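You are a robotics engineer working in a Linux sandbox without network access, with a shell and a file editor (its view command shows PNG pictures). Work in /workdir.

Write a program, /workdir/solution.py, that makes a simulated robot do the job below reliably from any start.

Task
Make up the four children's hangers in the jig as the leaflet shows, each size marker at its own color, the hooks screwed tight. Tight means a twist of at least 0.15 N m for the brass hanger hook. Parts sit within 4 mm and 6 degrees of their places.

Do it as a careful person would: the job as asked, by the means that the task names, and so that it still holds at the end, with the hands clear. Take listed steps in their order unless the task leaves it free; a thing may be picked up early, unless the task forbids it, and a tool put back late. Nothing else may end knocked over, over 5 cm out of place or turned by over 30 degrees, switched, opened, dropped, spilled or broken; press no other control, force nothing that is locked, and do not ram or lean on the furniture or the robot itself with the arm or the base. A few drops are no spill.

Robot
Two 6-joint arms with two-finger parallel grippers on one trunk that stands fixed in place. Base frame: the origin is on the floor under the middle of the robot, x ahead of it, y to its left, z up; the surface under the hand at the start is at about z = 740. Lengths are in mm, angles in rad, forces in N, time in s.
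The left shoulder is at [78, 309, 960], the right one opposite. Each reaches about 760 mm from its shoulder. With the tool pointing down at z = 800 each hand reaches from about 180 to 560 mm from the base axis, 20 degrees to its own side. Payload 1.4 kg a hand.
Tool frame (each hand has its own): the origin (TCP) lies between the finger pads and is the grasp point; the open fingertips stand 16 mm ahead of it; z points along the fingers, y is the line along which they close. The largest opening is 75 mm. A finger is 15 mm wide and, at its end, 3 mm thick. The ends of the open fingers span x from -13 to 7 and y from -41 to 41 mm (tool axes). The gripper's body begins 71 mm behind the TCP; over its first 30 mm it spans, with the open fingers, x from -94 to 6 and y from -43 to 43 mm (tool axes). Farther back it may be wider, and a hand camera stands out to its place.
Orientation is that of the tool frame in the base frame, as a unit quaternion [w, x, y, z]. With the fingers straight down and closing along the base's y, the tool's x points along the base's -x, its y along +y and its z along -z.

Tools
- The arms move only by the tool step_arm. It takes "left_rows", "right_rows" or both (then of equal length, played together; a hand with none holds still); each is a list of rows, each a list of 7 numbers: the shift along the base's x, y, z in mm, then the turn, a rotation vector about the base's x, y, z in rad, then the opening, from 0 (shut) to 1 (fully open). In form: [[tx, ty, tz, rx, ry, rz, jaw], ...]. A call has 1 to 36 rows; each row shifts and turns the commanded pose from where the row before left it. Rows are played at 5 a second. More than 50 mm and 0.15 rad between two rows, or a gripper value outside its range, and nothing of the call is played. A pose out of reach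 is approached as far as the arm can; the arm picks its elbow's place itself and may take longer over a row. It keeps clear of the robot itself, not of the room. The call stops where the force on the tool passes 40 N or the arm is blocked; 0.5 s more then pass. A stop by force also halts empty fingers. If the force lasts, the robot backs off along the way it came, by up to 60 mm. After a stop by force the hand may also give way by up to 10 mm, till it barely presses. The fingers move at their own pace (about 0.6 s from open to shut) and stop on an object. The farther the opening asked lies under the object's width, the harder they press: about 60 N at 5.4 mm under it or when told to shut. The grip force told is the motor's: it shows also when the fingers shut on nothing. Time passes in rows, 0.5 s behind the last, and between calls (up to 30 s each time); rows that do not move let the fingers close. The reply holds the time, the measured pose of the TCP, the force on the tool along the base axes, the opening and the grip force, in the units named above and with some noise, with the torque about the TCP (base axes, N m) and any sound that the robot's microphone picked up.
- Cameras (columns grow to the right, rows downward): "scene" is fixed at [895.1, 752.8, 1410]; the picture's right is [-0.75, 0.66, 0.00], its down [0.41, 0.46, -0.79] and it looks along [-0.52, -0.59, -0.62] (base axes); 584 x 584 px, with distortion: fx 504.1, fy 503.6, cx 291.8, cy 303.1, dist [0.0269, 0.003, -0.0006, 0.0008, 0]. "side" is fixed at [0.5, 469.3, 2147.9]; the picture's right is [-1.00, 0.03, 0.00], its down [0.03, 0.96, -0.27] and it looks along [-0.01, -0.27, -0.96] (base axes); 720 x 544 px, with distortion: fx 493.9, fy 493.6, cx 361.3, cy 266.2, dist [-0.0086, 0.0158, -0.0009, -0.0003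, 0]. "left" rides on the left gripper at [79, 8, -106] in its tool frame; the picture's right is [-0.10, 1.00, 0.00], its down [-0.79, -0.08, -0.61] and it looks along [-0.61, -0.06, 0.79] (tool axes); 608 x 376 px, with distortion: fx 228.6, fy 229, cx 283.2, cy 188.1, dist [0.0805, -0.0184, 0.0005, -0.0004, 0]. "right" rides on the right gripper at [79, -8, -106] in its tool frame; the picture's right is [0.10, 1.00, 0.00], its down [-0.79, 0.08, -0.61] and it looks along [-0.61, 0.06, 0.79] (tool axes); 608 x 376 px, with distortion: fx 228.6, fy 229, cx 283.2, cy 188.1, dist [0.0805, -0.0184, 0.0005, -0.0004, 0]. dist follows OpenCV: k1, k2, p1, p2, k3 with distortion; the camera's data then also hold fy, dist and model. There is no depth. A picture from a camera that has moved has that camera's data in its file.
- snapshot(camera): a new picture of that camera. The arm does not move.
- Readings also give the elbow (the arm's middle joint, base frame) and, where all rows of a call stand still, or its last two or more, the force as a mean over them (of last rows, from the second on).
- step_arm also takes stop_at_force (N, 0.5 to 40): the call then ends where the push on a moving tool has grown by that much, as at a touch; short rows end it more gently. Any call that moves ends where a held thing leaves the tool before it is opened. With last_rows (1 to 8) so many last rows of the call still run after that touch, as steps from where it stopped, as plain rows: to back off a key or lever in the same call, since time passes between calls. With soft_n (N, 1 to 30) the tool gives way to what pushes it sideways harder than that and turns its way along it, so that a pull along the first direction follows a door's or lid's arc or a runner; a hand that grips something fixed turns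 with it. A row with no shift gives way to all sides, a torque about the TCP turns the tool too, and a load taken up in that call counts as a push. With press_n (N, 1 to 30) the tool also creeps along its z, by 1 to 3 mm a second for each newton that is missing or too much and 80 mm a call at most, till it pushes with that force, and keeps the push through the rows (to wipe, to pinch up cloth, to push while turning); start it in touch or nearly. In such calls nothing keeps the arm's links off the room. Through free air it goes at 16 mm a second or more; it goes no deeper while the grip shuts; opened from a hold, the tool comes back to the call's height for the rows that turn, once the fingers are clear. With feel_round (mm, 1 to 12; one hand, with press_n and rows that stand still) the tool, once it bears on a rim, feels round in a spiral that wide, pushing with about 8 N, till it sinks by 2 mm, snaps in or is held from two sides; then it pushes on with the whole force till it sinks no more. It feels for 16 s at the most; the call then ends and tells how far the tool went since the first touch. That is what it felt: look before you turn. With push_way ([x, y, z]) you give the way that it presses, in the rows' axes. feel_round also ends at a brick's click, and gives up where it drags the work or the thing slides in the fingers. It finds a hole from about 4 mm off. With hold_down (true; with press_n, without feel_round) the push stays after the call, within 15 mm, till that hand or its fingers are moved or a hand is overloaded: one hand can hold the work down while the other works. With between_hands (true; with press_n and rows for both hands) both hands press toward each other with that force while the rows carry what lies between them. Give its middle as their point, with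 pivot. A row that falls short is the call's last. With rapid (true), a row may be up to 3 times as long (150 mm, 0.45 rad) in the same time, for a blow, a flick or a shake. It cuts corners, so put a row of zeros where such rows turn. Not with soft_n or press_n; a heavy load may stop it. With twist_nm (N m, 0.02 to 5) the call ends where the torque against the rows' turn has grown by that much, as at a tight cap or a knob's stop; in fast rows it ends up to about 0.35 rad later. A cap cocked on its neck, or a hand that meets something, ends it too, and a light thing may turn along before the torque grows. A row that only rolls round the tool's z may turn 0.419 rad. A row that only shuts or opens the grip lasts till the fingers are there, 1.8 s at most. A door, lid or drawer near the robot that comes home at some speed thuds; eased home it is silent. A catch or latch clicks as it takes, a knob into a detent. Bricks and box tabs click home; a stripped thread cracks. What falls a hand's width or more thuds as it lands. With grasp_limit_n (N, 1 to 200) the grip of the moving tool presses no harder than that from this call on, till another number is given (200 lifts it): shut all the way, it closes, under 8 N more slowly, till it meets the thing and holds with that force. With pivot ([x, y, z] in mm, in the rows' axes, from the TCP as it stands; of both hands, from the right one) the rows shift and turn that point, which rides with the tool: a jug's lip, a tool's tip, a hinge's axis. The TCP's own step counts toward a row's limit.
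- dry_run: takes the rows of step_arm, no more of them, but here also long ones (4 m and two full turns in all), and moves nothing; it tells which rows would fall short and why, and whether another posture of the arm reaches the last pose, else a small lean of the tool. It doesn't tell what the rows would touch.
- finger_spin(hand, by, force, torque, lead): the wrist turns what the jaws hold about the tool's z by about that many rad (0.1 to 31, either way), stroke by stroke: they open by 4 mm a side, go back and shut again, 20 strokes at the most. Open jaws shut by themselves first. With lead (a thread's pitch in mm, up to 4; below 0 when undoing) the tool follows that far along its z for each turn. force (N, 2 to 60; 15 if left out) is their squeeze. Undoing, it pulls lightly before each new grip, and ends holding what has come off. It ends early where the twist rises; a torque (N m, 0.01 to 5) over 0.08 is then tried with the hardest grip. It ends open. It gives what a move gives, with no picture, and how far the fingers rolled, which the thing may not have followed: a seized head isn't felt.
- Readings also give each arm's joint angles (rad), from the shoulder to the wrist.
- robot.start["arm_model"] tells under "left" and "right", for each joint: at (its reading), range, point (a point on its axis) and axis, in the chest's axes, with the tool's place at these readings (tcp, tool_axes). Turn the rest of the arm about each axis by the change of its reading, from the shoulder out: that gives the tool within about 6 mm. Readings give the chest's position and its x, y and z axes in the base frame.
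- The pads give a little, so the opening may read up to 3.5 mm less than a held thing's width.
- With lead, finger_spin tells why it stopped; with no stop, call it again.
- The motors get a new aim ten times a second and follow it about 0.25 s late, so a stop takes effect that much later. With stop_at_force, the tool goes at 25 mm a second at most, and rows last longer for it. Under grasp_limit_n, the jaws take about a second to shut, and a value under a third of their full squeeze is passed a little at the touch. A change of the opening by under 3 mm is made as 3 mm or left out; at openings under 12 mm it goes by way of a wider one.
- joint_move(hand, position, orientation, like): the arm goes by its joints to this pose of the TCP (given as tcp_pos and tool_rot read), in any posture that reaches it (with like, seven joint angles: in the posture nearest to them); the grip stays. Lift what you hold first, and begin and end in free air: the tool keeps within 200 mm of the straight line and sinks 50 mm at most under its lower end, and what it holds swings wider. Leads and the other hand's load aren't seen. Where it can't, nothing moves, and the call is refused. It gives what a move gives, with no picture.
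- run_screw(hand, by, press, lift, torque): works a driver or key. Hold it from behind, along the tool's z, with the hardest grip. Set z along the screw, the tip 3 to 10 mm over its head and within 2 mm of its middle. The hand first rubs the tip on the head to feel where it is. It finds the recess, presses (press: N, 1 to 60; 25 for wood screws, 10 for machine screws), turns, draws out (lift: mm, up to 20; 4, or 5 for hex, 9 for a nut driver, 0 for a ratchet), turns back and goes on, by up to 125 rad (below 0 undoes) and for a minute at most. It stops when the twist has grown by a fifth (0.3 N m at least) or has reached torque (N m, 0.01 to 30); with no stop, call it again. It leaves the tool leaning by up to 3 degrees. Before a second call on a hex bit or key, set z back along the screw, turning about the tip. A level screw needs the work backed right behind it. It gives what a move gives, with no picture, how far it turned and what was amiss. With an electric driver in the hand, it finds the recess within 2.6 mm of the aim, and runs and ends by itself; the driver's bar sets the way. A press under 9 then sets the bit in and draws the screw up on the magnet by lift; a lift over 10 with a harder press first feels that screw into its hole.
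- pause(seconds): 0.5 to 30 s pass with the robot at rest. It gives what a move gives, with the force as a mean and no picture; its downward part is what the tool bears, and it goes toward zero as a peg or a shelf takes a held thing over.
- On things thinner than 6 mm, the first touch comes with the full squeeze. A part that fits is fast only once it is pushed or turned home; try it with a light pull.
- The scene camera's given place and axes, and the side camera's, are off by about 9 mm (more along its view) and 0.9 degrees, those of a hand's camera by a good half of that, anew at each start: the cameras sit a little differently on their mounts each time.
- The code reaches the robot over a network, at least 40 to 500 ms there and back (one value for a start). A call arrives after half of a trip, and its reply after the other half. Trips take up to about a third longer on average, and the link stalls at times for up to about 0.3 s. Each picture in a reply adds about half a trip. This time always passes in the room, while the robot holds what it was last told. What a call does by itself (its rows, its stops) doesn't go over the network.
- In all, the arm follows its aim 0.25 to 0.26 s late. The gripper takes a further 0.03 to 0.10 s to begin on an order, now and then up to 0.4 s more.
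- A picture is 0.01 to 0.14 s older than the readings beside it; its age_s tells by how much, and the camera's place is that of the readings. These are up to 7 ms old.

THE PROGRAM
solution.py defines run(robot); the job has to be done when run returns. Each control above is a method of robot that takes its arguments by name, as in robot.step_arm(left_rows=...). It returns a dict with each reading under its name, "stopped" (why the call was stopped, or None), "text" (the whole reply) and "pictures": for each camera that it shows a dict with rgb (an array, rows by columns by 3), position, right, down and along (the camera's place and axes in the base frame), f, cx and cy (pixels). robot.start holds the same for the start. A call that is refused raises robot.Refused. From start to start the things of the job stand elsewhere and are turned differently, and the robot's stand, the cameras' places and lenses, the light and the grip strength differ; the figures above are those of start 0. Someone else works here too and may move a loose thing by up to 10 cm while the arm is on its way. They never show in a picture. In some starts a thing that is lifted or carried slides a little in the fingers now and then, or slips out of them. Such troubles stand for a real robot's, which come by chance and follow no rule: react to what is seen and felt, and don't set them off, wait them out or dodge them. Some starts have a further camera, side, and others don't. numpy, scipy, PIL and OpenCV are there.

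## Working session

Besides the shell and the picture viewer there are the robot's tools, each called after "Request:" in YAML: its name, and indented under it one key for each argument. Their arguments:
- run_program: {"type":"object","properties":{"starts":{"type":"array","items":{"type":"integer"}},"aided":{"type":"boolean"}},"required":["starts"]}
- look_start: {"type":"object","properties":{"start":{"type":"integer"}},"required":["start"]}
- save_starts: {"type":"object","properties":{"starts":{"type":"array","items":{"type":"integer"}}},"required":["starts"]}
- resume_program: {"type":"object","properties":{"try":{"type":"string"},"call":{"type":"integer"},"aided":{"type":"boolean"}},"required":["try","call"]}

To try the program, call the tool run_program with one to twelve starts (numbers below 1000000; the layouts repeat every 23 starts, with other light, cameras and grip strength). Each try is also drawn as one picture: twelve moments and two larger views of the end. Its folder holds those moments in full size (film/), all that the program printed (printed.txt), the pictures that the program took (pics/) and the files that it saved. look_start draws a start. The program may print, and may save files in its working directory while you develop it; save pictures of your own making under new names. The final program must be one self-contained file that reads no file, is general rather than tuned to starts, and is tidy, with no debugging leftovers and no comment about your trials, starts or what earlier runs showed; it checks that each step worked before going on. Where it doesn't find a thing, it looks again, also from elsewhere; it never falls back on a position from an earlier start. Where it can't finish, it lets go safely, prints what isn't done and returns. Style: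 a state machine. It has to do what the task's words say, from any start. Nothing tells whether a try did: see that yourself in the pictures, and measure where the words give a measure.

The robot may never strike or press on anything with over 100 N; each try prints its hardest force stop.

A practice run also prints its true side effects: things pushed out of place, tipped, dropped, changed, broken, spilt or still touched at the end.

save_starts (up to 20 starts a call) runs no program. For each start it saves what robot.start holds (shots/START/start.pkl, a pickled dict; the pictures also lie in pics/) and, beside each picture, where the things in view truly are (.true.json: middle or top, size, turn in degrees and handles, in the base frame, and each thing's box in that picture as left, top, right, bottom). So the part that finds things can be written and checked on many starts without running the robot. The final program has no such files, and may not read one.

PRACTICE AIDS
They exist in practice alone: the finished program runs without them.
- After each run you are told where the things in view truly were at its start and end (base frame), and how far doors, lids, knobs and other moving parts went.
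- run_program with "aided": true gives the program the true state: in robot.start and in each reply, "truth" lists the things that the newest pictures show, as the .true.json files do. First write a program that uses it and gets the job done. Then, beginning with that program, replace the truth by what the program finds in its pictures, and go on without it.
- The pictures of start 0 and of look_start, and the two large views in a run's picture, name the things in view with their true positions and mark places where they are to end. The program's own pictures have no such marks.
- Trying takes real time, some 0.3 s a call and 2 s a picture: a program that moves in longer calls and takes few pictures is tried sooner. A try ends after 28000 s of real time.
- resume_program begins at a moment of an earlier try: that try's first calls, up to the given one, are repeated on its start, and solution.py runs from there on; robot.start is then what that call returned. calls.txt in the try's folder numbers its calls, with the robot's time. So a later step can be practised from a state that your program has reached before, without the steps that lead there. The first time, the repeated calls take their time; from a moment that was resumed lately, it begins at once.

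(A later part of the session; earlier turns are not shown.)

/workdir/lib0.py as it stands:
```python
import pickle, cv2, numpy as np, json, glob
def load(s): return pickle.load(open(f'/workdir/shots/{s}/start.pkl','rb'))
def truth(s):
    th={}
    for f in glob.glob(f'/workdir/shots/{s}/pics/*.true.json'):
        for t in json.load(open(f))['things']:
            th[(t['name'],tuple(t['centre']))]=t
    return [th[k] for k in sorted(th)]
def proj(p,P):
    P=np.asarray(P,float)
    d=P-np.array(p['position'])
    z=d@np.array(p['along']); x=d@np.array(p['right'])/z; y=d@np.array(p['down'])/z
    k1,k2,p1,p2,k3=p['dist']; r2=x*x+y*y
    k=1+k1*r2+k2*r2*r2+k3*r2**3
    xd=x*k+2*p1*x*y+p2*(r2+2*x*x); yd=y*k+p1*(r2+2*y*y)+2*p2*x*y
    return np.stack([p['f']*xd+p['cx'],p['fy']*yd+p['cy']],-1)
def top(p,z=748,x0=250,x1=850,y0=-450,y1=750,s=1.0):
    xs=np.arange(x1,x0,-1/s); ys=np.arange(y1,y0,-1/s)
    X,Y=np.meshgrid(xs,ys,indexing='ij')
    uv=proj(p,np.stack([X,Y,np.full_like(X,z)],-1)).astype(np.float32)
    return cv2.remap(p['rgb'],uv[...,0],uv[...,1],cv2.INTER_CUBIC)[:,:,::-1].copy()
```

View /workdir/tmp/a.png

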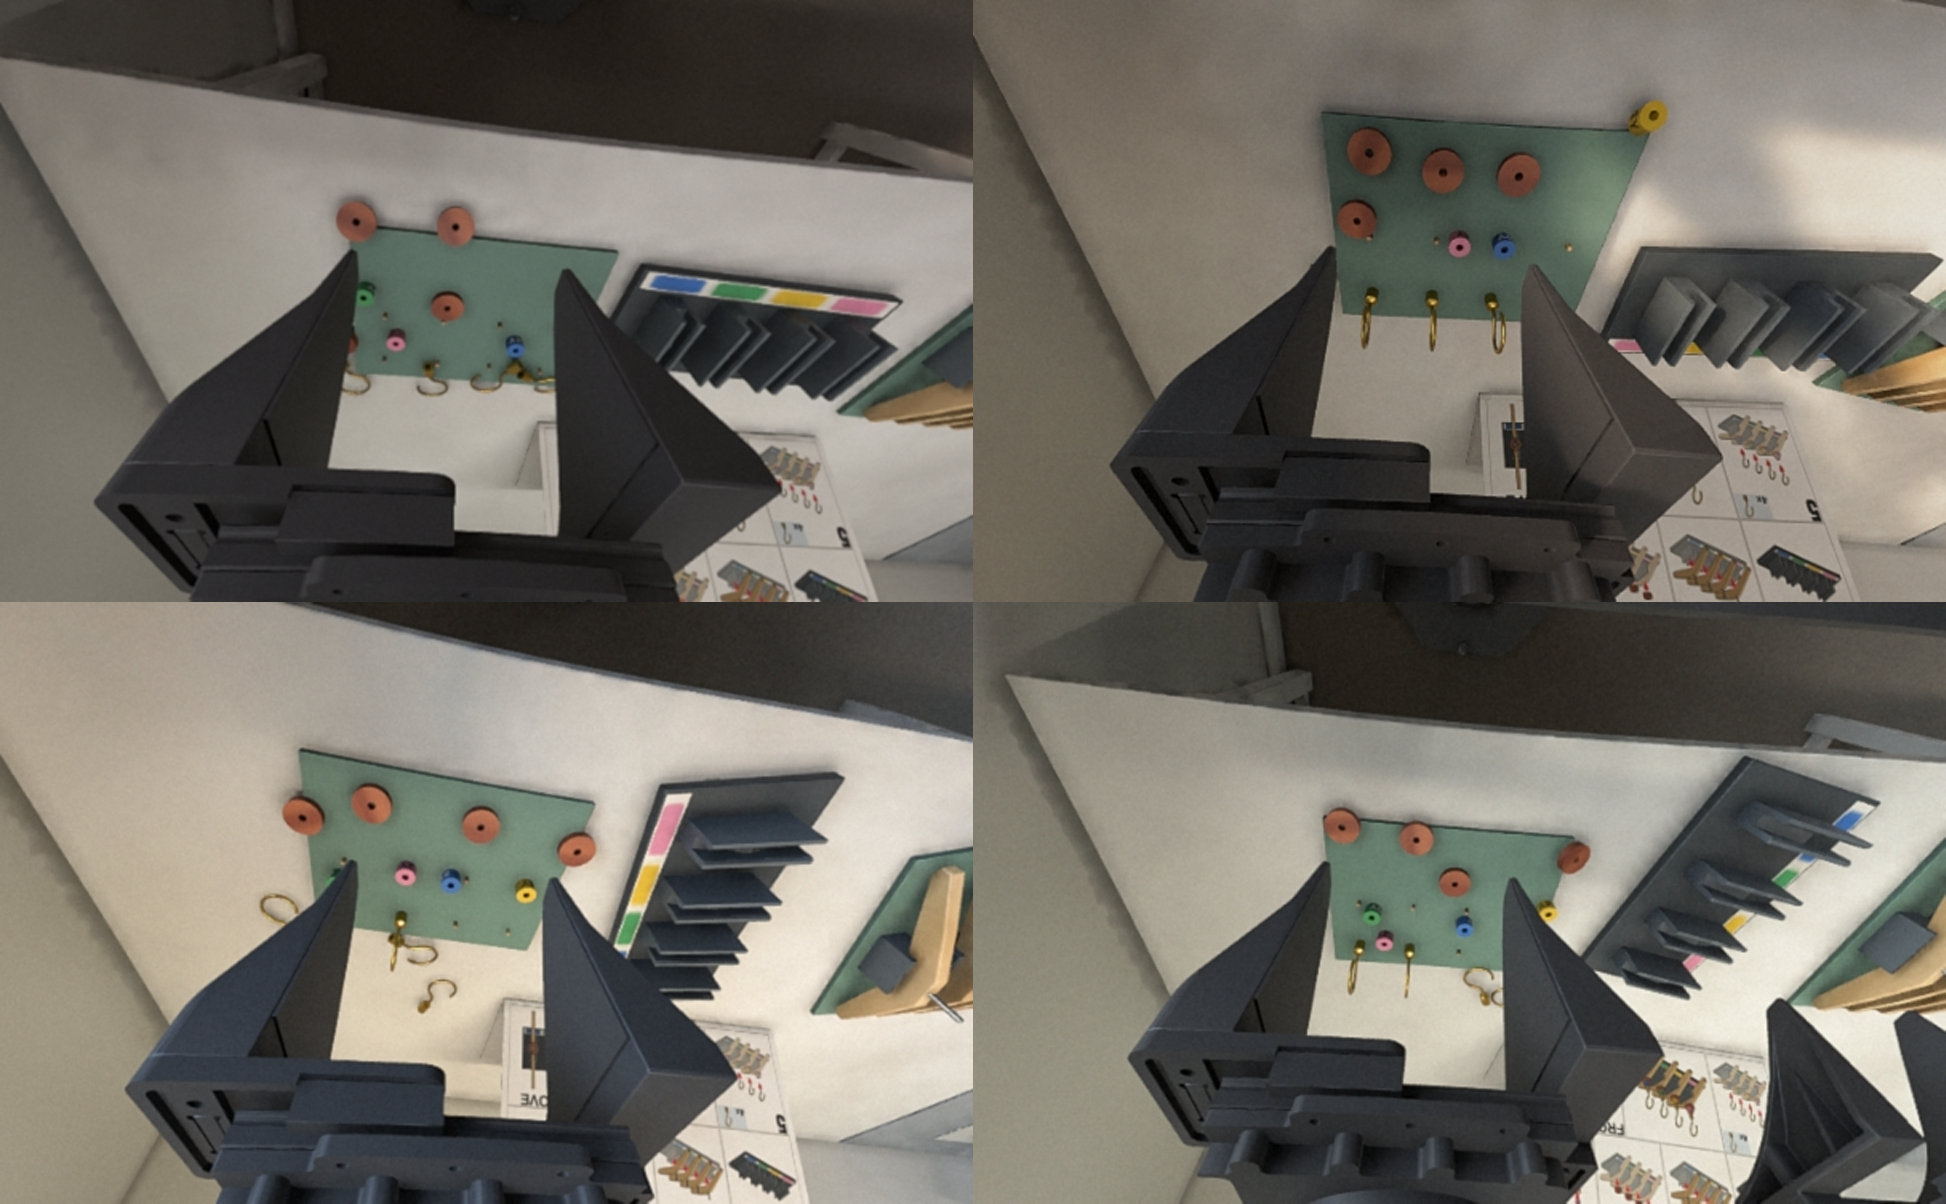

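```bash
cd /workdir && mkdir -p exp && cat > exp/base.py <<'EOF'
import numpy as np, pickle, time, cv2
from scipy.spatial.transform import Rotation as Rot
DOWN=np.array([[-1.,0,0],[0,1,0],[0,0,-1]])
def q2R(q): return Rot.from_quat([q[1],q[2],q[3],q[0]]).as_matrix()
def R2q(R):
    q=Rot.from_matrix(R).as_quat(); return [q[3],q[0],q[1],q[2]]
def rv(v): return Rot.from_rotvec(v).as_matrix()
def lg(R): return Rot.from_matrix(R).as_rotvec()
def tool(yaw=0,pitch=0,roll=0):
    # degrees; pitch>0 : fingers point outward (along the yaw direction)
    y,p,r=np.radians([yaw,pitch,roll])
    return rv([0,0,y])@rv([0,-p,0])@rv([r,0,0])@DOWN
class X:
    def __init__(s,robot):
        s.r=robot; s.last=dict(robot.start); s.log=[]; s.n=0
        s.cmd={h:s.pose(h) for h in('left','right')}; s.jaw={'left':1.,'right':1.}
        s.keep('start',{},robot.start)
    def pose(s,h): return np.array(s.last[h+'_tcp_pos'],float),q2R(s.last[h+'_tool_rot'])
    def keep(s,name,kw,o,dt=0):
        e={k:v for k,v in o.items() if k!='pictures'}
        e['pictures']={c:dict(p) for c,p in (o.get('pictures') or {}).items()} if name in('snapshot','start') else {}
        e['npics']=list(o.get('pictures') or {})
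        e['call']=name; e['kw']=kw; e['dt']=dt; e['cmd']={h:(c[0].copy(),c[1].copy()) for h,c in s.cmd.items()}
        s.log.append(e)
    def call(s,name,**kw):
        t=time.time(); o=getattr(s.r,name)(**kw); 
        s.last.update({k:v for k,v in o.items() if k!='pictures'}); s.keep(name,kw,o,time.time()-t); return o
    def snap(s,c,tag=''):
        o=s.call('snapshot',camera=c); s.log[-1]['tag']=tag; return o['pictures'][c]
    def rows(s,h,dp,dr,jaw=None,mm=30,rad=.12,hold=0,**kw):
        if jaw is not None: s.jaw[h]=jaw
        n=max(1,int(np.ceil(max(np.linalg.norm(dp)/mm,np.linalg.norm(dr)/rad))))
        row=[float(x) for x in list(np.array(dp)/n)+list(np.array(dr)/n)]+[float(s.jaw[h])]
        rows=[row]*n+[[0,0,0,0,0,0,float(s.jaw[h])]]*hold
        p,R=s.cmd[h]; s.cmd[h]=(p+dp,rv(dr)@R)
        for i in range(0,len(rows),36): o=s.call('step_arm',**{h+'_rows':rows[i:i+36]},**kw)
        return o
    def goto(s,h,p,R,jaw=None,fix=0,**kw):
        cp,cR=s.cmd[h]
        o=s.rows(h,np.array(p)-cp,lg(R@cR.T),jaw,**kw)
        for i in range(fix):
            mp,mR=s.pose(h); o=s.rows(h,np.array(p)-mp,lg(R@mR.T))
        mp,mR=s.pose(h)
        print(h,'goto',np.round(p,1),'err',np.round(mp-p,1),np.round(np.degrees(lg(mR@R.T)),1),'F',s.last[h+'_ft_force'],'M',s.last[h+'_moment'],'op',s.last[h+'_opening'],o.get('stopped'))
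        return o
    def save(s): pickle.dump(s.log,open('log.pkl','wb'))
EOF
cat > exp/e1.py <<'EOF'
def run(robot):
    x=X(robot)
    try:
        print([m for m in dir(robot) if not m.startswith('_')])
        o=x.goto('left',[300,480,1000],tool(20))
        print(o['text'], list(o['pictures']), x.log[-1]['dt'])
        o=x.goto('right',[420,-130,900],tool(0)); x.snap('right'); print(x.log[-1]['dt'], x.log[-1]['text'])
        # small steps
        for ax in range(3):
            for sg in (1,-1):
                for i in range(6):
                    d=np.zeros(3); d[ax]=sg*1.5
                    x.rows('right',d,np.zeros(3))
                    mp,mR=x.pose('right'); cp,cR=x.cmd['right']
                    print(ax,sg,np.round(cp,1),mp,np.round(np.degrees(lg(mR@cR.T)),2),x.last['right_joint angles'],x.last['right_ft_force'],round(x.last['t'],2),round(x.log[-1]['dt'],2))
        for p,t in [([440,-100,830],tool(0)),([500,-150,850],tool(30,20)),([450,-200,850],tool(-40,0)),([450,-50,850],tool(70,0)),([480,-100,880],tool(20,-15)),([400,-100,900],tool(20,10,25)),([400,-100,900],tool(20,10,-25))]:
            x.goto('right',p,t); x.snap('right')
        x.goto('right',[300,-300,980],tool(0))
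        for p,t in [([460,400,930],tool(0,0)),([480,330,920],tool(50,0)),([470,200,900],tool(-20,0)),([470,170,840],tool(-20,0)),([420,170,900],tool(0,-15)),([480,230,900],tool(-80,0))]:
            x.goto('left',p,t); x.snap('left')
        x.goto('left',[330,200,1000],tool(0,30)); x.snap('left')
        x.goto('left',[500,150,950],tool(0,30)); x.snap('left')
        x.goto('left',[300,480,1000],tool(20))
        x.snap('side'); x.snap('scene')
        print(robot.dry_run(right_rows=[[300,0,0,0,0,0,1]]))
    finally: x.save()
EOF
cat exp/base.py exp/e1.py > solution.py
```

```text
(no output)
```

Request:
run_program:
  starts: [0]
  aided: true

```text
start 0: the program ran to its end; ended at 74 s after 74 calls; force stops 0; side effects: none; picture: runs/004_start0/film.png
truly, at the start (base frame, mm): hanger jig middle [508.0, 170.0, 771.0], turned -90.0 degrees; hanger body middle [519.0, 485.0, 795.0], turned 1.0 degrees; cedar ring middle [484.0, -132.0, 752.0], turned -72.0 degrees; pink size marker middle [499.0, -183.0, 756.0], turned -113.0 degrees; hanger body middle [520.0, 445.0, 795.0], turned 1.0 degrees; cedar ring middle [523.0, -62.0, 752.0], turned -166.0 degrees; yellow size marker middle [520.0, 7.0, 750.0], turned -175.0 degrees; hanger body middle [521.0, 405.0, 795.0], turned 1.0 degrees; cedar ring middle [442.0, -68.0, 752.0], turned 45.0 degrees; green size marker middle [548.0, -274.0, 756.0], turned 159.0 degrees; hanger body middle [521.0, 365.0, 795.0], turned 1.0 degrees; cedar ring middle [603.0, -285.0, 749.0], turned -7.0 degrees; blue size marker middle [380.0, -73.0, 748.0], turned 124.0 degrees; brass hanger hook middle [575.0, -41.0, 788.0], turned 7.0 degrees; brass hanger hook middle [583.0, -106.0, 788.0],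 turned 7.0 degrees; brass hanger hook middle [556.0, -176.0, 753.0], turned -174.0 degrees
truly, at the end (base frame, mm): hanger jig middle [508.0, 170.0, 771.0], turned -90.0 degrees; hanger body middle [519.0, 485.0, 795.0], turned 1.0 degrees; cedar ring middle [484.0, -132.0, 752.0], turned -72.0 degrees; pink size marker middle [499.0, -183.0, 756.0], turned -113.0 degrees; hanger body middle [520.0, 445.0, 795.0], turned 1.0 degrees; cedar ring middle [523.0, -62.0, 752.0], turned -166.0 degrees; yellow size marker middle [520.0, 7.0, 750.0], turned -175.0 degrees; hanger body middle [521.0, 405.0, 795.0], turned 1.0 degrees; cedar ring middle [442.0, -68.0, 752.0], turned 45.0 degrees; green size marker middle [548.0, -274.0, 756.0], turned 159.0 degrees; hanger body middle [521.0, 365.0, 795.0], turned 1.0 degrees; cedar ring middle [603.0, -285.0, 749.0], turned -7.0 degrees; blue size marker middle [380.0, -73.0, 748.0], turned 124.0 degrees; brass hanger hook middle [575.0, -41.0, 788.0], turned 7.0 degrees; brass hanger hook middle [583.0, -106.0, 788.0], turned 7.0 degrees; brass hanger hook middle [556.0, -176.0, 753.0], turned -174.0 degrees
at the shoulder); short by 26.0 mm and 0.0 rad; no clear posture reaches the last pose from here; it does with the tool turned by [-0.192, -0.175, -0.035] rad about the base axes)', 'truth': [{'name': 'hanger jig', 'centre': [508.0, 170.0, 771.0], 'size': [280.0, 140.0, 62.0], 'yaw': -90.0, 'tilt': 0, 'foot_top_z': [740.0, 802.0]}, {'name': 'hanger body', 'centre': [519.0, 485.0, 795.0], 'size': [260.0, 11.0, 94.0], 'yaw': 1.0, 'tilt': 0, 'foot_top_z': [748.0, 842.0]}, {'name': 'cedar ring', 'centre': [484.0, -132.0, 752.0], 'size': [36.0, 34.0, 9.0], 'yaw': -72.0, 'tilt': 0, 'foot_top_z': [748.0, 757.0]}, {'name':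 'pink size marker', 'centre': [499.0, -183.0, 756.0], 'size': [21.0, 21.0, 16.0], 'yaw': -113.0, 'tilt': 0, 'foot_top_z': [748.0, 764.0]}, {'name': 'hanger body', 'centre': [520.0, 445.0, 795.0], 'size': [260.0, 11.0, 94.0], 'yaw': 1.0, 'tilt': 0, 'foot_top_z': [748.0, 842.0]}, {'name': 'cedar ring', 'centre': [523.0, -62.0, 752.0], 'size': [36.0, 34.0, 9.0], 'yaw': -166.0, 'tilt': 0, 'foot_top_z': [748.0, 757.0]}, {'name': 'yellow size marker', 'centre': [520.0, 7.0, 750.0], 'size': [21.0, 21.0, 16.0], 'yaw': -175.0, 'tilt': 90, 'foot_top_z': [736.0, 763.0]}, {'name': 'hanger body', 'centre': [521.0, 405.0, 795.0], 'size': [260.0, 11.0, 94.0], 'yaw': 1.0, 'tilt': 0, 'foot_top_z': [748.0, 842.0]}, {'name': 'cedar ring', 'centre': [442.0, -68.0, 752.0], 'size': [36.0, 34.0, 9.0], 'yaw': 45.0, 'tilt': 0, 'foot_top_z': [748.0, 757.0]}, {'name': 'green size marker', 'centre': [548.0, -274.0, 756.0], 'size': [21.0, 21.0, 16.0], 'yaw': 159.0, 'tilt': 0, 'foot_top_z': [748.0, 764.0]}, {'name': 'hanger body', 'centre': [521.0, 365.0, 795.0], 'size': [260.0, 11.0, 94.0], 'yaw': 1.0, 'tilt': 0, 'foot_top_z': [748.0, 842.0]}, {'name': 'cedar ring', 'centre': [603.0, -285.0, 749.0], 'size': [36.0, 34.0, 9.0], 'yaw': -7.0, 'tilt': 16, 'foot_top_z': [739.0, 759.0]}, {'name': 'blue size marker', 'centre': [380.0, -73.0, 748.0], 'size': [21.0, 21.0, 16.0], 'yaw': 124.0, 'tilt': 0, 'foot_top_z': [740.0, 756.0]}, {'name': 'brass hanger hook', 'centre': [575.0, -41.0, 788.0], 'size': [43.0, 14.0, 80.0], 'yaw': 7.0, 'tilt': 0, 'foot_top_z': [748.0, 828.0]}, {'name': 'brass hanger hook', 'centre': [583.0, -106.0, 788.0], 'size': [43.0, 14.0, 80.0], 'yaw': 7.0, 'tilt': 0, 'foot_top_z': [748.0, 828.0]}, {'name': 'brass hanger hook', 'centre': [556.0, -176.0, 753.0], 'size': [43.0, 14.0, 80.0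], 'yaw': -174.0, 'tilt': 95, 'foot_top_z': [743.0, 763.0]}], 'pictures': {}}
```

```bash
cd /workdir; ls runs/004_start0 runs/004_start0/pics | head -40; cut -c1-260 runs/004_start0/printed.txt | head -110; head -5 runs/004_start0/calls.txt
```

```text
runs/004_start0:
calls.txt
film
film.png
log.pkl
pics
printed.txt
solution.py

runs/004_start0/pics:
000_left.json
000_left.png
000_right.json
000_right.png
000_scene.json
000_scene.png
000_side.json
000_side.png
003_right.json
003_right.png
047_right.json
047_right.png
049_right.json
049_right.png
051_right.json
051_right.png
054_right.json
054_right.png
057_right.json
057_right.png
059_right.json
059_right.png
061_right.json
061_right.png
065_left.json
065_left.png
067_left.json
067_left.png
070_left.json
070_left.png
['Refused', 'start']
left goto [ 300  480 1000] err [-1.  -0.8 -0.7] [ 0.2  0.2 -0.3] F [-1.9, -1.5, -1.0] M [-0.03, 0.05, -0.01] op 75.1 None
t: 1.2
left_tcp_pos: [299.0, 479.2, 999.3]
left_tool_rot: [-0.001, -0.171, 0.985, 0.002]
left_ft_force: [-1.9, -1.5, -1.0]
left_moment: [-0.03, 0.05, -0.01]
left_opening: 75.1
left_grip_force: 0.0
left_joint angles: [-0.602, 0.267, 0.0, 1.445, 1.428, 1.576, -0.26]
left_elbow: [134.0, 351.0, 1214.9]
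right_tcp_pos: [301.4, -142.9, 1003.5]
right_tool_rot: [0.0, -0.001, 1.0, 0.003]
right_ft_force: [-0.6, -0.5, 0.0]
right_moment: [-0.02, -0.01, 0.02]
right_opening: 75.1
right_grip_force: 0.0
right_joint angles: [0.501, 0.208, 0.0, 1.503, 1.429, 1.566, 0.499]
right_elbow: [125.1, -263.9, 1218.1]
left joints allow a turn about the tool's z of: [1.745, -2.443]
chest position: [0.1, 0.2, 959.9]
chest axes: [[1.0, 0.0, 0.0], [0.0, 1.0, 0.0], [0.0, 0.0, 1.0]] [] 0.6144912242889404
right goto [ 420 -130  900] err [-0.9  0.9  0.9] [0.3 0.  0. ] F [-4.0, -1.1, 1.0] M [-0.01, -0.03, 0.01] op 75.1 None
0.514254093170166 taken
0 1 [ 421.5 -130.   900. ] [ 421.2 -128.9  900.8] [ 0.34 -0.11  0.  ] [0.398, 0.688, 0.0, 1.213, 1.237, 1.566, 0.398] [-4.3, -0.8, -0.4] 4.0 0.39
0 1 [ 423. -130.  900.] [ 422.6 -128.7  900.4] [ 0.11  0.11 -0.11] [0.398, 0.702, 0.0, 1.194, 1.248, 1.569, 0.398] [-2.6, -0.9, -0.3] 4.9 0.39
0 1 [ 424.5 -130.   900. ] [ 424.3 -128.9  900.7] [ 0.11  0.11 -0.11] [0.396, 0.709, 0.0, 1.18, 1.255, 1.569, 0.398] [-4.0, -1.8, -0.4] 5.7 0.38
0 1 [ 426. -130.  900.] [ 426.4 -128.4  900.8] [ 0.11  0.11 -0.11] [0.394, 0.716, 0.0, 1.166, 1.26, 1.569, 0.398] [-4.3, -1.7, 0.0] 6.5 0.63
0 1 [ 427.5 -130.   900. ] [ 427.9 -128.8  901.2] [ 0.11  0.23 -0.11] [0.393, 0.724, 0.0, 1.154, 1.267, 1.569, 0.396] [-2.7, -1.2, -0.4] 7.3 0.37
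0 1 [ 429. -130.  900.] [ 428.9 -128.2  900.8] [ 0.11  0.23 -0.23] [0.393, 0.73, 0.0, 1.143, 1.271, 1.569, 0.396] [-3.4, -0.8, -0.6] 8.2 0.35
0 -1 [ 427.5 -130.   900. ] [ 427.6 -128.9  900.3] [-0.    0.46 -0.23] [0.393, 0.728, 0.0, 1.152, 1.269, 1.569, 0.396] [1.6, 0.5, 0.6] 9.0 0.35
0 -1 [ 426. -130.  900.] [ 426.1 -129.1  899.4] [-0.11  0.46 -0.11] [0.393, 0.724, 0.0, 1.161, 1.265, 1.569, 0.396] [2.3, 0.6, -0.2] 9.8 0.35
0 -1 [ 424.5 -130.   900. ] [ 424.7 -129.7  900. ] [-0.11  0.46 -0.11] [0.394, 0.716, 0.0, 1.171, 1.262, 1.569, 0.396] [1.9, 2.2, 0.3] 10.6 0.35
0 -1 [ 423. -130.  900.] [ 423.  -129.4  899.7] [-0.    0.46  0.  ] [0.396, 0.709, 0.0, 1.185, 1.257, 1.569, 0.396] [3.5, 1.8, 0.4] 11.4 0.36
0 -1 [ 421.5 -130.   900. ] [ 421.4 -129.9  899.7] [-0.    0.46  0.  ] [0.396, 0.7, 0.0, 1.199, 1.25, 1.569, 0.396] [4.6, 2.2, 0.2] 12.2 0.55
0 -1 [ 420. -130.  900.] [ 420.6 -129.9  899.9] [-0.11  0.46  0.11] [0.398, 0.698, 0.0, 1.203, 1.25, 1.569, 0.396] [2.0, 1.3, 1.1] 13.1 0.34
1 1 [ 420.  -128.5  900. ] [ 420.1 -128.5  900.4] [-0.    0.46  0.  ] [0.4, 0.696, 0.0, 1.201, 1.25, 1.569, 0.4] [2.6, 0.5, 0.5] 13.9 0.34
1 1 [ 420. -127.  900.] [ 420.  -128.1  900.3] [-0.    0.46  0.  ] [0.401, 0.698, 0.0, 1.201, 1.25, 1.569, 0.4] [0.2, -0.2, -0.7] 14.7 0.34
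1 1 [ 420.  -125.5  900. ] [ 420.2 -125.8  900.8] [0.11 0.23 0.  ] [0.407, 0.698, 0.0, 1.196, 1.25, 1.567, 0.405] [1.2, 0.3, -0.5] 15.5 0.35
1 1 [ 420. -124.  900.] [ 420.4 -124.5  901. ] [0.11 0.23 0.  ] [0.408, 0.7, 0.0, 1.194, 1.251, 1.567, 0.408] [-1.6, -1.0, -0.3] 16.3 0.35
1 1 [ 420.  -122.5  900. ] [ 420.5 -122.5  900.8] [0.11 0.23 0.11] [0.412, 0.705, 0.0, 1.187, 1.253, 1.567, 0.412] [-2.1, -1.2, 0.1] 17.1 0.35
1 1 [ 420. -121.  900.] [ 420.5 -120.7  900.4] [0.11 0.23 0.11] [0.415, 0.707, 0.0, 1.183, 1.253, 1.567, 0.415] [2.7, 0.8, 0.8] 17.9 0.55
1 -1 [ 420.  -122.5  900. ] [ 420.4 -121.8  900.1] [0.11 0.34 0.  ] [0.414, 0.707, 0.0, 1.187, 1.253, 1.567, 0.414] [2.0, 0.6, 0.0] 18.8 0.34
1 -1 [ 420. -124.  900.] [ 420.7 -122.9  900.2] [-0.    0.34 -0.11] [0.412, 0.707, 0.0, 1.187, 1.253, 1.567, 0.414] [0.8, -0.2, 0.2] 19.6 0.35
1 -1 [ 420.  -125.5  900. ] [ 419.9 -125.4  899.7] [-0.    0.46 -0.11] [0.407, 0.703, 0.0, 1.194, 1.251, 1.567, 0.41] [-2.6, 0.1, -1.8] 20.4 0.36
1 -1 [ 420. -127.  900.] [ 420.1 -126.3  899.8] [-0.    0.46 -0.11] [0.405, 0.7, 0.0, 1.199, 1.25, 1.567, 0.407] [2.0, 0.2, 0.0] 21.2 0.37
1 -1 [ 420.  -128.5  900. ] [ 419.7 -127.9  899.8] [-0.    0.46 -0.11] [0.401, 0.696, 0.0, 1.206, 1.246, 1.567, 0.405] [3.4, 1.7, 0.9] 22.0 0.37
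1 -1 [ 420. -130.  900.] [ 419.6 -129.5  899.9] [-0.    0.46 -0.23] [0.398, 0.693, 0.0, 1.21, 1.246, 1.569, 0.401] [1.5, 1.0, 0.1] 22.9 0.36
2 1 [ 420.  -130.   901.5] [ 421.  -128.5  902.2] [ 0.11  0.11 -0.11] [0.4, 0.693, 0.0, 1.199, 1.25, 1.569, 0.401] [1.8, 1.6, -0.6] 23.8 0.6
2 1 [ 420. -130.  903.] [ 420.2 -129.1  902.7] [-0.    0.34 -0.11] [0.4, 0.693, 0.0, 1.199, 1.255, 1.567, 0.4] [-1.7, -0.8, -1.7] 24.6 0.37
2 1 [ 420.  -130.   904.5] [ 419.9 -129.4  903.5] [-0.    0.34 -0.11] [0.4, 0.691, 0.0, 1.199, 1.257, 1.569, 0.4] [0.5, 0.2, -0.7] 25.4 0.36
2 1 [ 420. -130.  906.] [ 420.2 -129.   905.8] [-0.    0.34 -0.11] [0.4, 0.691, 0.0, 1.19, 1.264, 1.569, 0.4] [-0.6, -1.0, 0.3] 26.2 0.59
2 1 [ 420.  -130.   907.5] [ 420.1 -129.3  907.5] [-0.    0.34 -0.11] [0.398, 0.689, 0.0, 1.185, 1.271, 1.569, 0.4] [2.3, 1.8, -0.1] 27.0 0.37
2 1 [ 420. -130.  909.] [ 420.1 -128.9  908.4] [-0.    0.34  0.  ] [0.4, 0.691, 0.0, 1.18, 1.276, 1.569, 0.4] [-1.8, -1.0, -0.2] 27.9 0.36
2 -1 [ 420.  -130.   907.5] [ 420.1 -129.1  907.6] [-0.    0.34 -0.11] [0.398, 0.691, 0.0, 1.182, 1.274, 1.569, 0.4] [-1.1, -1.3, -0.8] 28.7 0.38
2 -1 [ 420. -130.  906.] [ 420.  -129.2  906.9] [-0.    0.34 -0.11] [0.4, 0.691, 0.0, 1.187, 1.271, 1.569, 0.4] [3.2, 0.6, 0.6] 29.5 0.55
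2 -1 [ 420.  -130.   904.5] [ 420.  -129.8  905.1] [-0.    0.34 -0.11] [0.398, 0.691, 0.0, 1.192, 1.264, 1.569, 0.4] [0.8, 0.9, 1.1] 30.3 0.34
2 -1 [ 420. -130.  903.] [ 419.5 -129.5  903.6] [-0.    0.34 -0.11] [0.4, 0.691, 0.0, 1.201, 1.257, 1.569, 0.4] [3.3, 0.9, 0.4] 31.1 0.35
2 -1 [ 420.  -130.   901.5] [ 419.9 -129.6  902.5] [-0.    0.34 -0.11] [0.398, 0.691, 0.0, 1.203, 1.253, 1.569, 0.4] [1.1, 0.6, 1.1] 31.9 0.37
2 -1 [ 420. -130.  900.] [ 419.9 -129.3  900.6] [-0.    0.34 -0.11] [0.398, 0.691, 0.0, 1.21, 1.246, 1.569, 0.4] [1.8, 0.8, 1.1] 32.7 0.35
right goto [ 440 -100  830] err [ 0.7 -0.3  0.4] [0.  0.3 0. ] F [-2.1, -0.3, 1.0] M [-0.02, 0.04, 0.0] op 75.1 None
right goto [ 500 -150  850] err [-0.1  0.9  0.1] [-0.2 -0.1 -0. ] F [4.0, 1.1, -0.2] M [-0.03, 0.04, -0.02] op 75.1 None
right goto [ 450 -200  850] err [ 1.   0.4 -0.5] [ 0.1 -0.1 -0.1] F [4.7, 1.3, -0.1] M [-0.01, -0.01, 0.04] op 75.1 None
right goto [450 -50 850] err [1.1 2.  0.3] [-0.2 -0.1 -0.2] F [-4.3, -2.3, -0.4] M [0.02, -0.04, 0.0] op 75.1 None
right goto [ 480 -100  880] err [-21.6  41.7 -24.5] [ 8.9 -9.8 39.7] F [-3.7, -2.3, -0.6] M [0.02, -0.08, 0.02] op 75.1 None
right goto [ 400 -100  900] err [-23.4  40.1 -24.9] [ -1.  -28.7  29.6] F [2.2, 0.7, 0.2] M [-0.03, 0.01, 0.01] op 75.1 None
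right goto [ 400 -100  900] err [-24.1  40.2 -23.7] [-13.4   1.7  38.8] F [-1.8, -2.0, 0.4] M [0.03, 0.05, 0.01] op 75.1 None
right goto [ 300 -300  980] err [-22.9  40.3 -23.3] [ -5.5 -11.6  39.2] F [0.7, 0.8, 0.0] M [-0.01, -0.02, -0.01] op 75.1 None
left goto [460 400 930] err [-0.7 -1.  -1. ] [ 0.2  0.1 -0.2] F [-3.4, -2.0, -1.1] M [-0.03, -0.03, 0.02] op 75.1 None
left goto [480 330 920] err [ 0.3  0.3 -0.8] [-0.   0.6  0.1] F [2.2, 1.3, 0.7] M [-0.01, 0.0, -0.05] op 75.1 None
left goto [470 200 900] err [-0.1  0.1  1.7] [0.1 0.1 0.1] F [2.3, -0.9, -0.5] M [-0.01, 0.03, 0.02] op 75.1 None
left goto [470 170 840] err [0.6 0.4 1.3] [ 0.2  0.2 -0.1] F [-4.8, 2.2, -0.3] M [-0.02, -0.01, -0.03] op 75.1 None
left goto [420 170 900] err [ 5.4  0.4 -8.8] [-0.  -2.  -2.9] F [1.0, -0.7, 0.1] M [-0.02, 0.02, -0.02] op 75.1 None
left goto [480 230 900] err [ 5.9 -0.1 -8.9] [-1.7 -0.6 -2.3] F [2.8, -0.5, -0.3] M [0.04, 0.05, 0.03] op 75.1 None
left goto [ 330  200 1000] err [ 7.3 -0.7 -7.4] [ 1.5 -2.  -2.2] F [0.5, -0.7, 0.8] M [-0.02, 0.0, -0.04] op 75.1 None
left goto [500 150 950] err [ 6.   0.4 -6.7] [ 1.8 -2.  -1.8] F [-4.6, 1.9, -0.6] M [0.02, 0.0, 0.03] op 75.1 None
left goto [ 300  480 1000] err [ 7.   0.2 -7.6] [ 1.2 -2.3 -2.7] F [-2.3, -1.3, -1.3] M [0.0, -0.02, 0.02] op 75.1 None
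{'stopped': None, 'text': 'right hand would fall short: row 1 (row 1: joint 4 at its end (1 is at the shoulder); short by 26.0 mm and 0.0 rad; no clear posture reaches the last pose from here; it does with the tool turned by [-0.192, -0.175, -0.035] rad about 
1 1.2 s step_arm
2 3.1 s step_arm
3 3.2 s snapshot
4 4.0 s step_arm
5 4.9 s step_arm
```

```bash
cd /workdir && cat >> lib0.py <<'EOF'
def sheet(ims,cols,out,fx=1):
    ims=[cv2.resize(i,None,fx=fx,fy=fx,interpolation=cv2.INTER_CUBIC) for i in ims]
    h=max(i.shape[0] for i in ims); w=max(i.shape[1] for i in ims)
    ims=[cv2.copyMakeBorder(i,0,h-i.shape[0],0,w-i.shape[1],0) for i in ims]
    while len(ims)%cols: ims.append(ims[0]*0)
    cv2.imwrite(out,np.vstack([np.hstack(ims[i:i+cols]) for i in range(0,len(ims),cols)]))
def pics(run):
    L=pickle.load(open(f'/workdir/runs/{run}/log.pkl','rb'))
    return [(c,p,e) for e in L for c,p in e['pictures'].items()]
EOF
python3 -c "
from lib0 import *
P=pics('004_start0')
print([(i,c) for i,(c,p,e) in enumerate(P)])
sheet([P[i][1]['rgb'][:,:,::-1] for i in (5,6,7,8,12,13,14,15,16,17,18,19)],3,'tmp/a.png')
L=pickle.load(open('runs/004_start0/log.pkl','rb'))
for e in L:
    if e['stopped'] or 'short' in e['text']: print(e['stopped'], [l for l in e['text'].split('\n') if ':' not in l[:22]], [k for k in e if not k.startswith(('left','right'))])
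print(L[-1].keys()); print(L[2].keys())
"
```

```text
[(0, 'scene'), (1, 'right'), (2, 'left'), (3, 'side'), (4, 'right'), (5, 'right'), (6, 'right'), (7, 'right'), (8, 'right'), (9, 'right'), (10, 'right'), (11, 'right'), (12, 'left'), (13, 'left'), (14, 'left'), (15, 'left'), (16, 'left'), (17, 'left'), (18, 'left'), (19, 'left'), (20, 'side'), (21, 'scene')]
None ['right hand out of reach, approached as far as the arm can: row 2 (row 2: joint 4 at its end (1 is at the shoulder); short by 3.0 mm and 0.035 rad)', "right joints allow a turn about the tool's z of: [0.175, -1.571]"] ['stopped', 'text', 't', 'chest position', 'chest axes', 'truth', 'pictures', 'npics', 'call', 'kw', 'dt', 'cmd']
None ['left hand out of reach, approached as far as the arm can: row 4 (row 4: joint 4 at its end (1 is at the shoulder); short by 10.0 mm and 0.052 rad)', "left joints allow a turn about the tool's z of: [2.269, -1.745]"] ['stopped', 'text', 't', 'chest position', 'chest axes', 'truth', 'pictures', 'npics', 'call', 'kw', 'dt', 'cmd']
dict_keys(['stopped', 'text', 'taken', 'truth', 'pictures', 'npics', 'call', 'kw', 'dt', 'cmd', 'tag'])
dict_keys(['stopped', 'text', 't', 'left_tcp_pos', 'left_tool_rot', 'left_ft_force', 'left_moment', 'left_opening', 'left_grip_force', 'left_joint angles', 'left_elbow', 'right_tcp_pos', 'right_tool_rot', 'right_ft_force', 'right_moment', 'right_opening', 'right_grip_force', 'right_joint angles', 'right_elbow', "right joints allow a turn about the tool's z of", 'chest position', 'chest axes', 'truth', 'pictures', 'npics', 'call', 'kw', 'dt', 'cmd'])
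```

View /workdir/tmp/a.png

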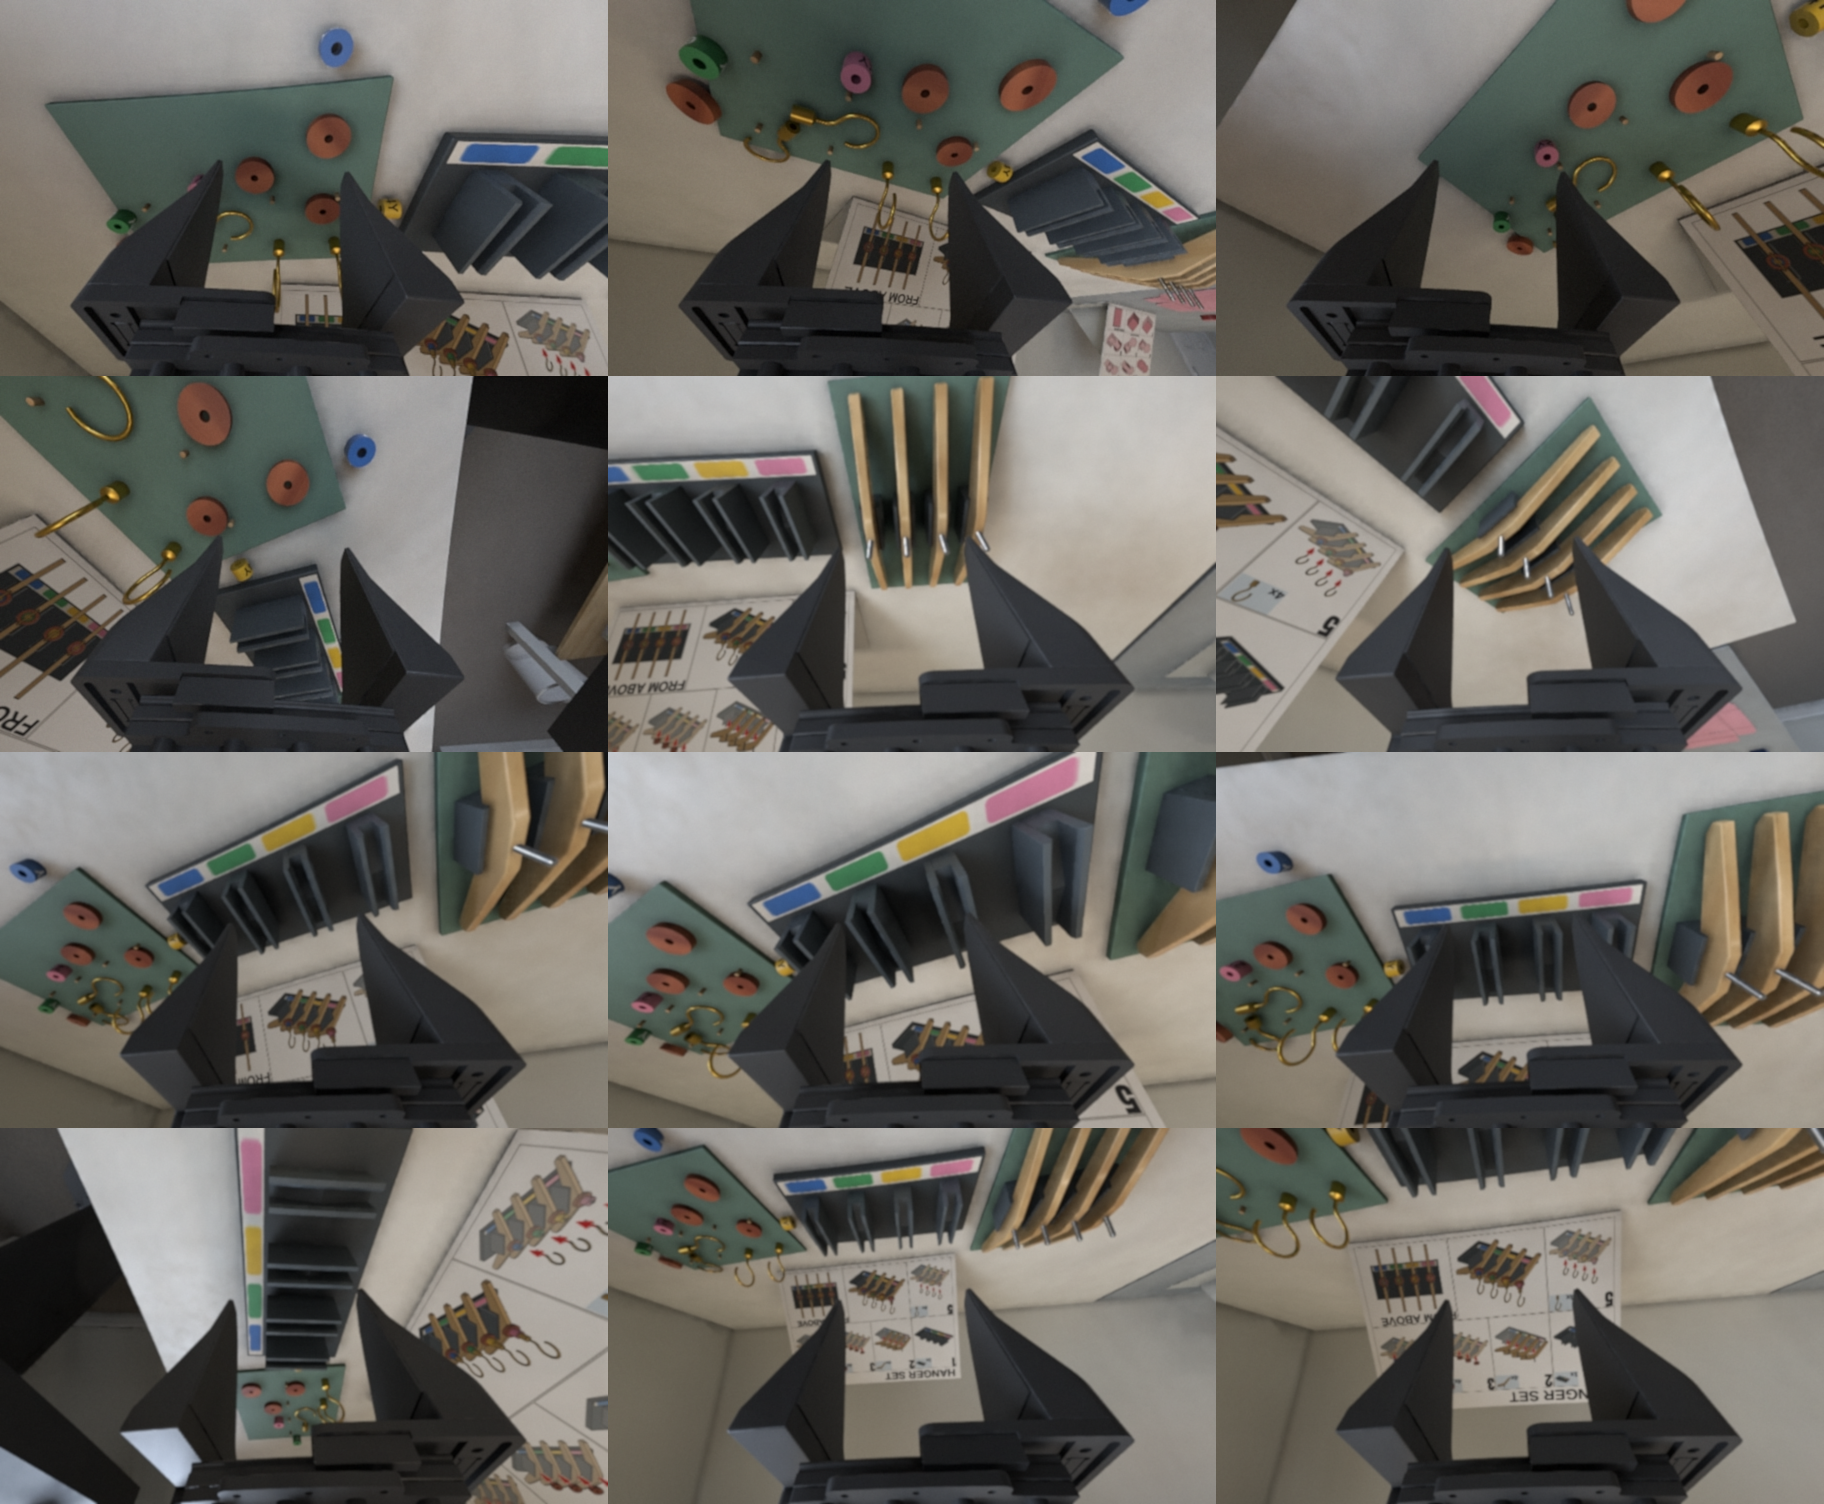

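```bash
cd /workdir && mkdir -p src && cat > tmp/k.py <<'EOF'
import sys; sys.path.insert(0,'/workdir'); sys.path.insert(0,'/workdir/exp')
from lib0 import *
from base import *
np.set_printoptions(suppress=True,precision=2,linewidth=200)
def model(d,h):
    m=d['arm_model'][h]; I=[0,1,3,4,5,6]
    return dict(at=np.array(m['at'])[I],pt=np.array(m['point'])[I],ax=np.array(m['axis'])[I]/np.linalg.norm(np.array(m['axis'])[I],axis=1)[:,None],tcp=np.array(m['tcp']),R=np.array(m['tool_axes']).T,rng=np.array(m['range'])[I])
def fk(m,q):
    R=np.eye(3); t=np.zeros(3); P=[];A=[]
    for i in range(6):
        P.append(R@m['pt'][i]+t); A.append(R@m['ax'][i])
        Ri=rv(m['ax'][i]*(q[i]-m['at'][i]))
        t=t+R@(m['pt'][i]-Ri@m['pt'][i]); R=R@Ri
    return R@m['tcp']+t,R@m['R'],np.array(P),np.array(A)
if __name__=='__main__':
  for s in (0,5,11):
    d=load(s)
    for h in ('left','right'):
        m=model(d,h)
        p,R,P,A=fk(m,[0,0,np.pi/2,0,np.pi/2,0])
        print(s,h,p,R.ravel()); print(P.ravel(),A.ravel())
  L=pickle.load(open('/workdir/runs/004_start0/log.pkl','rb'))
  d=load(0)
  for e in L[::4]:
    if 'right_tcp_pos' in e:
        m=model(d,'right'); q=np.array(e['right_joint angles'])[[0,1,3,4,5,6]]
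        p,R,_,_=fk(m,q); print(p+[0,0,960]-e['right_tcp_pos'],np.degrees(lg(R@q2R(e['right_tool_rot']).T)),e['chest position'])
  # cam in tool
  for c,p,e in pics('004_start0')[4:20]:
      i=[k for k,x in enumerate(L) if x is e]
  last=None
  for e in L:
      if 'right_tcp_pos' in e: last=e
      for c,p in e['pictures'].items():
          if c in('left','right'):
              R=q2R(last[c+'_tool_rot']); print(c,R.T@(p['position']-last[c+'_tcp_pos']),R.T@p['along']*100,R.T@p['right']*100,p['age_s'], p['position'])
EOF
python3 tmp/k.py
```

```text
0 left [565.27 299.99 280.11] [ 0.  0.  1. -0.  1. -0. -1. -0.  0.]
[ 60.   300.   -40.9   79.99 300.     0.    79.94 299.95 264.03 324.95 300.02 324.03 398.94 300.05 363.58 434.25 300.06 324.06] [ 0.  0. -1. -0.  1.  0. -0.  1. -0. -0.  1. -0.  0.  0.  1. -1.  0. -0.]
0 right [ 565.24 -299.94  279.96] [ 0. -0.  1. -0.  1.  0. -1. -0.  0.]
[  60.   -300.    -40.9    79.96 -299.97    0.     79.99 -300.    263.98  325.01 -299.96  323.99  398.98 -299.98  363.49  434.31 -300.    323.96] [ 0.  0.  1. -0.  1.  0. -0.  1.  0. -0.  1.  0.  0.  0. -1.  1.  0.  0.]
5 left [565.36 299.98 280.03] [ 0.  0.  1. -0.  1. -0. -1. -0.  0.]
[ 60.   300.   -40.9   80.04 299.97   0.    80.01 299.96 264.03 324.99 299.99 324.02 399.04 299.96 363.5  434.29 299.98 324.03] [ 0.  0. -1.  0.  1.  0.  0.  1. -0.  0.  1. -0. -0.  0.  1. -1.  0. -0.]
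5 right [ 565.35 -300.02  280.02] [ 0.  0.  1.  0.  1. -0. -1. -0.  0.]
[  60.   -300.    -40.9    80.01 -300.02   -0.     79.99 -299.97  264.01  325.03 -299.97  324.04  399.03 -300.07  363.49  434.33 -300.03  323.99] [ 0.  0.  1.  0.  1.  0.  0.  1. -0.  0.  1.  0.  0. -0. -1.  1. -0.  0.]
11 left [565.32 299.96 279.99] [-0.  0.  1. -0.  1. -0. -1. -0. -0.]
[ 60.   300.   -40.9   80.04 299.96  -0.    79.99 299.97 263.98 325.03 300.01 323.97 399.04 300.01 363.48 434.33 300.02 323.93] [ 0.  0. -1.  0.  1.  0.  0.  1.  0.  0.  1. -0.  0. -0.  1. -1.  0.  0.]
11 right [ 565.34 -299.98  279.95] [-0.  0.  1.  0.  1. -0. -1.  0. -0.]
[  60.   -300.    -40.9    79.99 -299.92   -0.     80.05 -299.97  264.05  325.02 -299.93  323.96  399.05 -299.99  363.42  434.32 -300.    324.  ] [ 0.  0.  1.  0.  1.  0.  0.  1.  0.  0.  1.  0. -0. -0. -1.  1. -0. -0.]
[ 0.03  0.17 -0.23] [-0.05  0.04  0.01] [0.1, 0.2, 959.9]
[-0.2   0.1   0.14] [-0.    0.02  0.01] [0.1, 0.2, 959.9]
[-0.31 -0.05 -0.42] [-0.09 -0.02 -0.05] [0.1, 0.2, 959.9]
[0.22 0.17 0.08] [ 0.05 -0.04  0.01] [0.1, 0.2, 959.9]
[ 0.34 -0.12  0.51] [-0.02 -0.14  0.01] [0.1, 0.2, 959.9]
[-0.08 -0.01 -0.21] [ 0.01  0.03 -0.1 ] [0.1, 0.2, 959.9]
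[0.28 0.51 0.1 ] [ 0.06 -0.04 -0.05] [0.1, 0.2, 959.9]
[0.08 0.19 0.27] [-0.02 -0.06  0.07] [0.1, 0.2, 959.9]
[ 0.21 -0.24  0.29] [ 0.03 -0.13  0.01] [0.1, 0.2, 959.9]
[0.11 0.17 0.17] [-0.02 -0.03  0.01] [0.1, 0.2, 959.9]
[-0.13 -0.1  -0.13] [0.07 0.02 0.01] [0.1, 0.2, 959.9]
[ 0.06  0.04 -0.23] [-0.17  0.03  0.15] [0.1, 0.2, 959.9]
[ 0.2  -0.24  0.68] [ 0.13  0.06 -0.07] [0.1, 0.2, 959.9]
[0.04 0.08 0.1 ] [ 0.05 -0.09  0.06] [0.1, 0.2, 959.9]
right [  80.02   -8.4  -107.35] [-60.81   6.05  79.15] [ 9.95 99.5   0.03] 0.049 [ 221.4 -152.2 1110.8]
left [  79.67    8.19 -107.13] [-60.86  -5.77  79.14] [-9.56 99.54 -0.08] 0.05 [ 196.8  445.4 1126.5]
right [  80.3    -8.56 -106.65] [-60.86   6.07  79.13] [ 9.97 99.5   0.04] 0.032 [ 338.8 -138.3 1007.5]
right [  80.34   -8.5  -107.22] [-60.88   6.22  79.1 ] [10.05 99.49 -0.09] 0.05 [ 361.  -108.8  938.1]
right [  80.41   -8.6  -106.76] [-60.88   6.04  79.1 ] [ 9.8  99.51 -0.06] 0.038 [ 407.  -212.3  923. ]
right [  80.45   -8.41 -107.02] [-60.88   6.07  79.1 ] [10.15 99.48  0.19] 0.04 [ 383.8 -154.3  956.4]
right [  80.29   -8.39 -107.39] [-61.06   6.06  78.96] [ 9.92 99.51  0.04] 0.047 [ 431.  -125.9  957.9]
right [  80.22   -8.76 -107.45] [-60.97   6.29  79.02] [10.02 99.49 -0.18] 0.032 [ 428.6 -129.2  965.7]
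right [  80.46   -8.33 -107.2 ] [-60.83   6.17  79.13] [ 9.89 99.5  -0.17] 0.043 [ 325.1 -174.3  923. ]
right [  80.42   -8.52 -107.21] [-61.14   6.06  78.9 ] [ 9.9  99.5   0.04] 0.043 [ 289.4 -103.   969.5]
left [  79.45    8.01 -107.71] [-60.87  -5.81  79.13] [-9.44 99.55  0.04] 0.029 [ 380.1  406.9 1036.9]
left [  79.62    8.53 -107.55] [-60.98  -5.99  79.03] [-9.7  99.53  0.04] 0.039 [ 423.8  274.8 1027.4]
left [  79.41    7.86 -107.3 ] [-60.9   -5.74  79.11] [-9.37 99.56  0.01] 0.044 [ 398.1  234.3 1009.2]
left [  79.5     7.99 -107.45] [-60.99  -5.76  79.03] [-9.36 99.56  0.04] 0.027 [399.1 205.  949.1]
left [  79.21    8.38 -107.24] [-60.82  -5.85  79.16] [-9.47 99.56  0.09] 0.037 [ 372.8  181.4 1013.5]
left [  79.59    8.16 -107.32] [-60.8   -5.98  79.16] [-9.52 99.55  0.22] 0.027 [482.2 313.1 995.9]
left [  79.3     8.45 -107.36] [-60.82  -5.82  79.16] [-9.67 99.53 -0.11] 0.044 [ 213.5  211.1 1041.8]
left [  79.46    8.57 -107.31] [-60.92  -5.89  79.07] [-9.58 99.54  0.04] 0.033 [382.  161.2 992.4]
```

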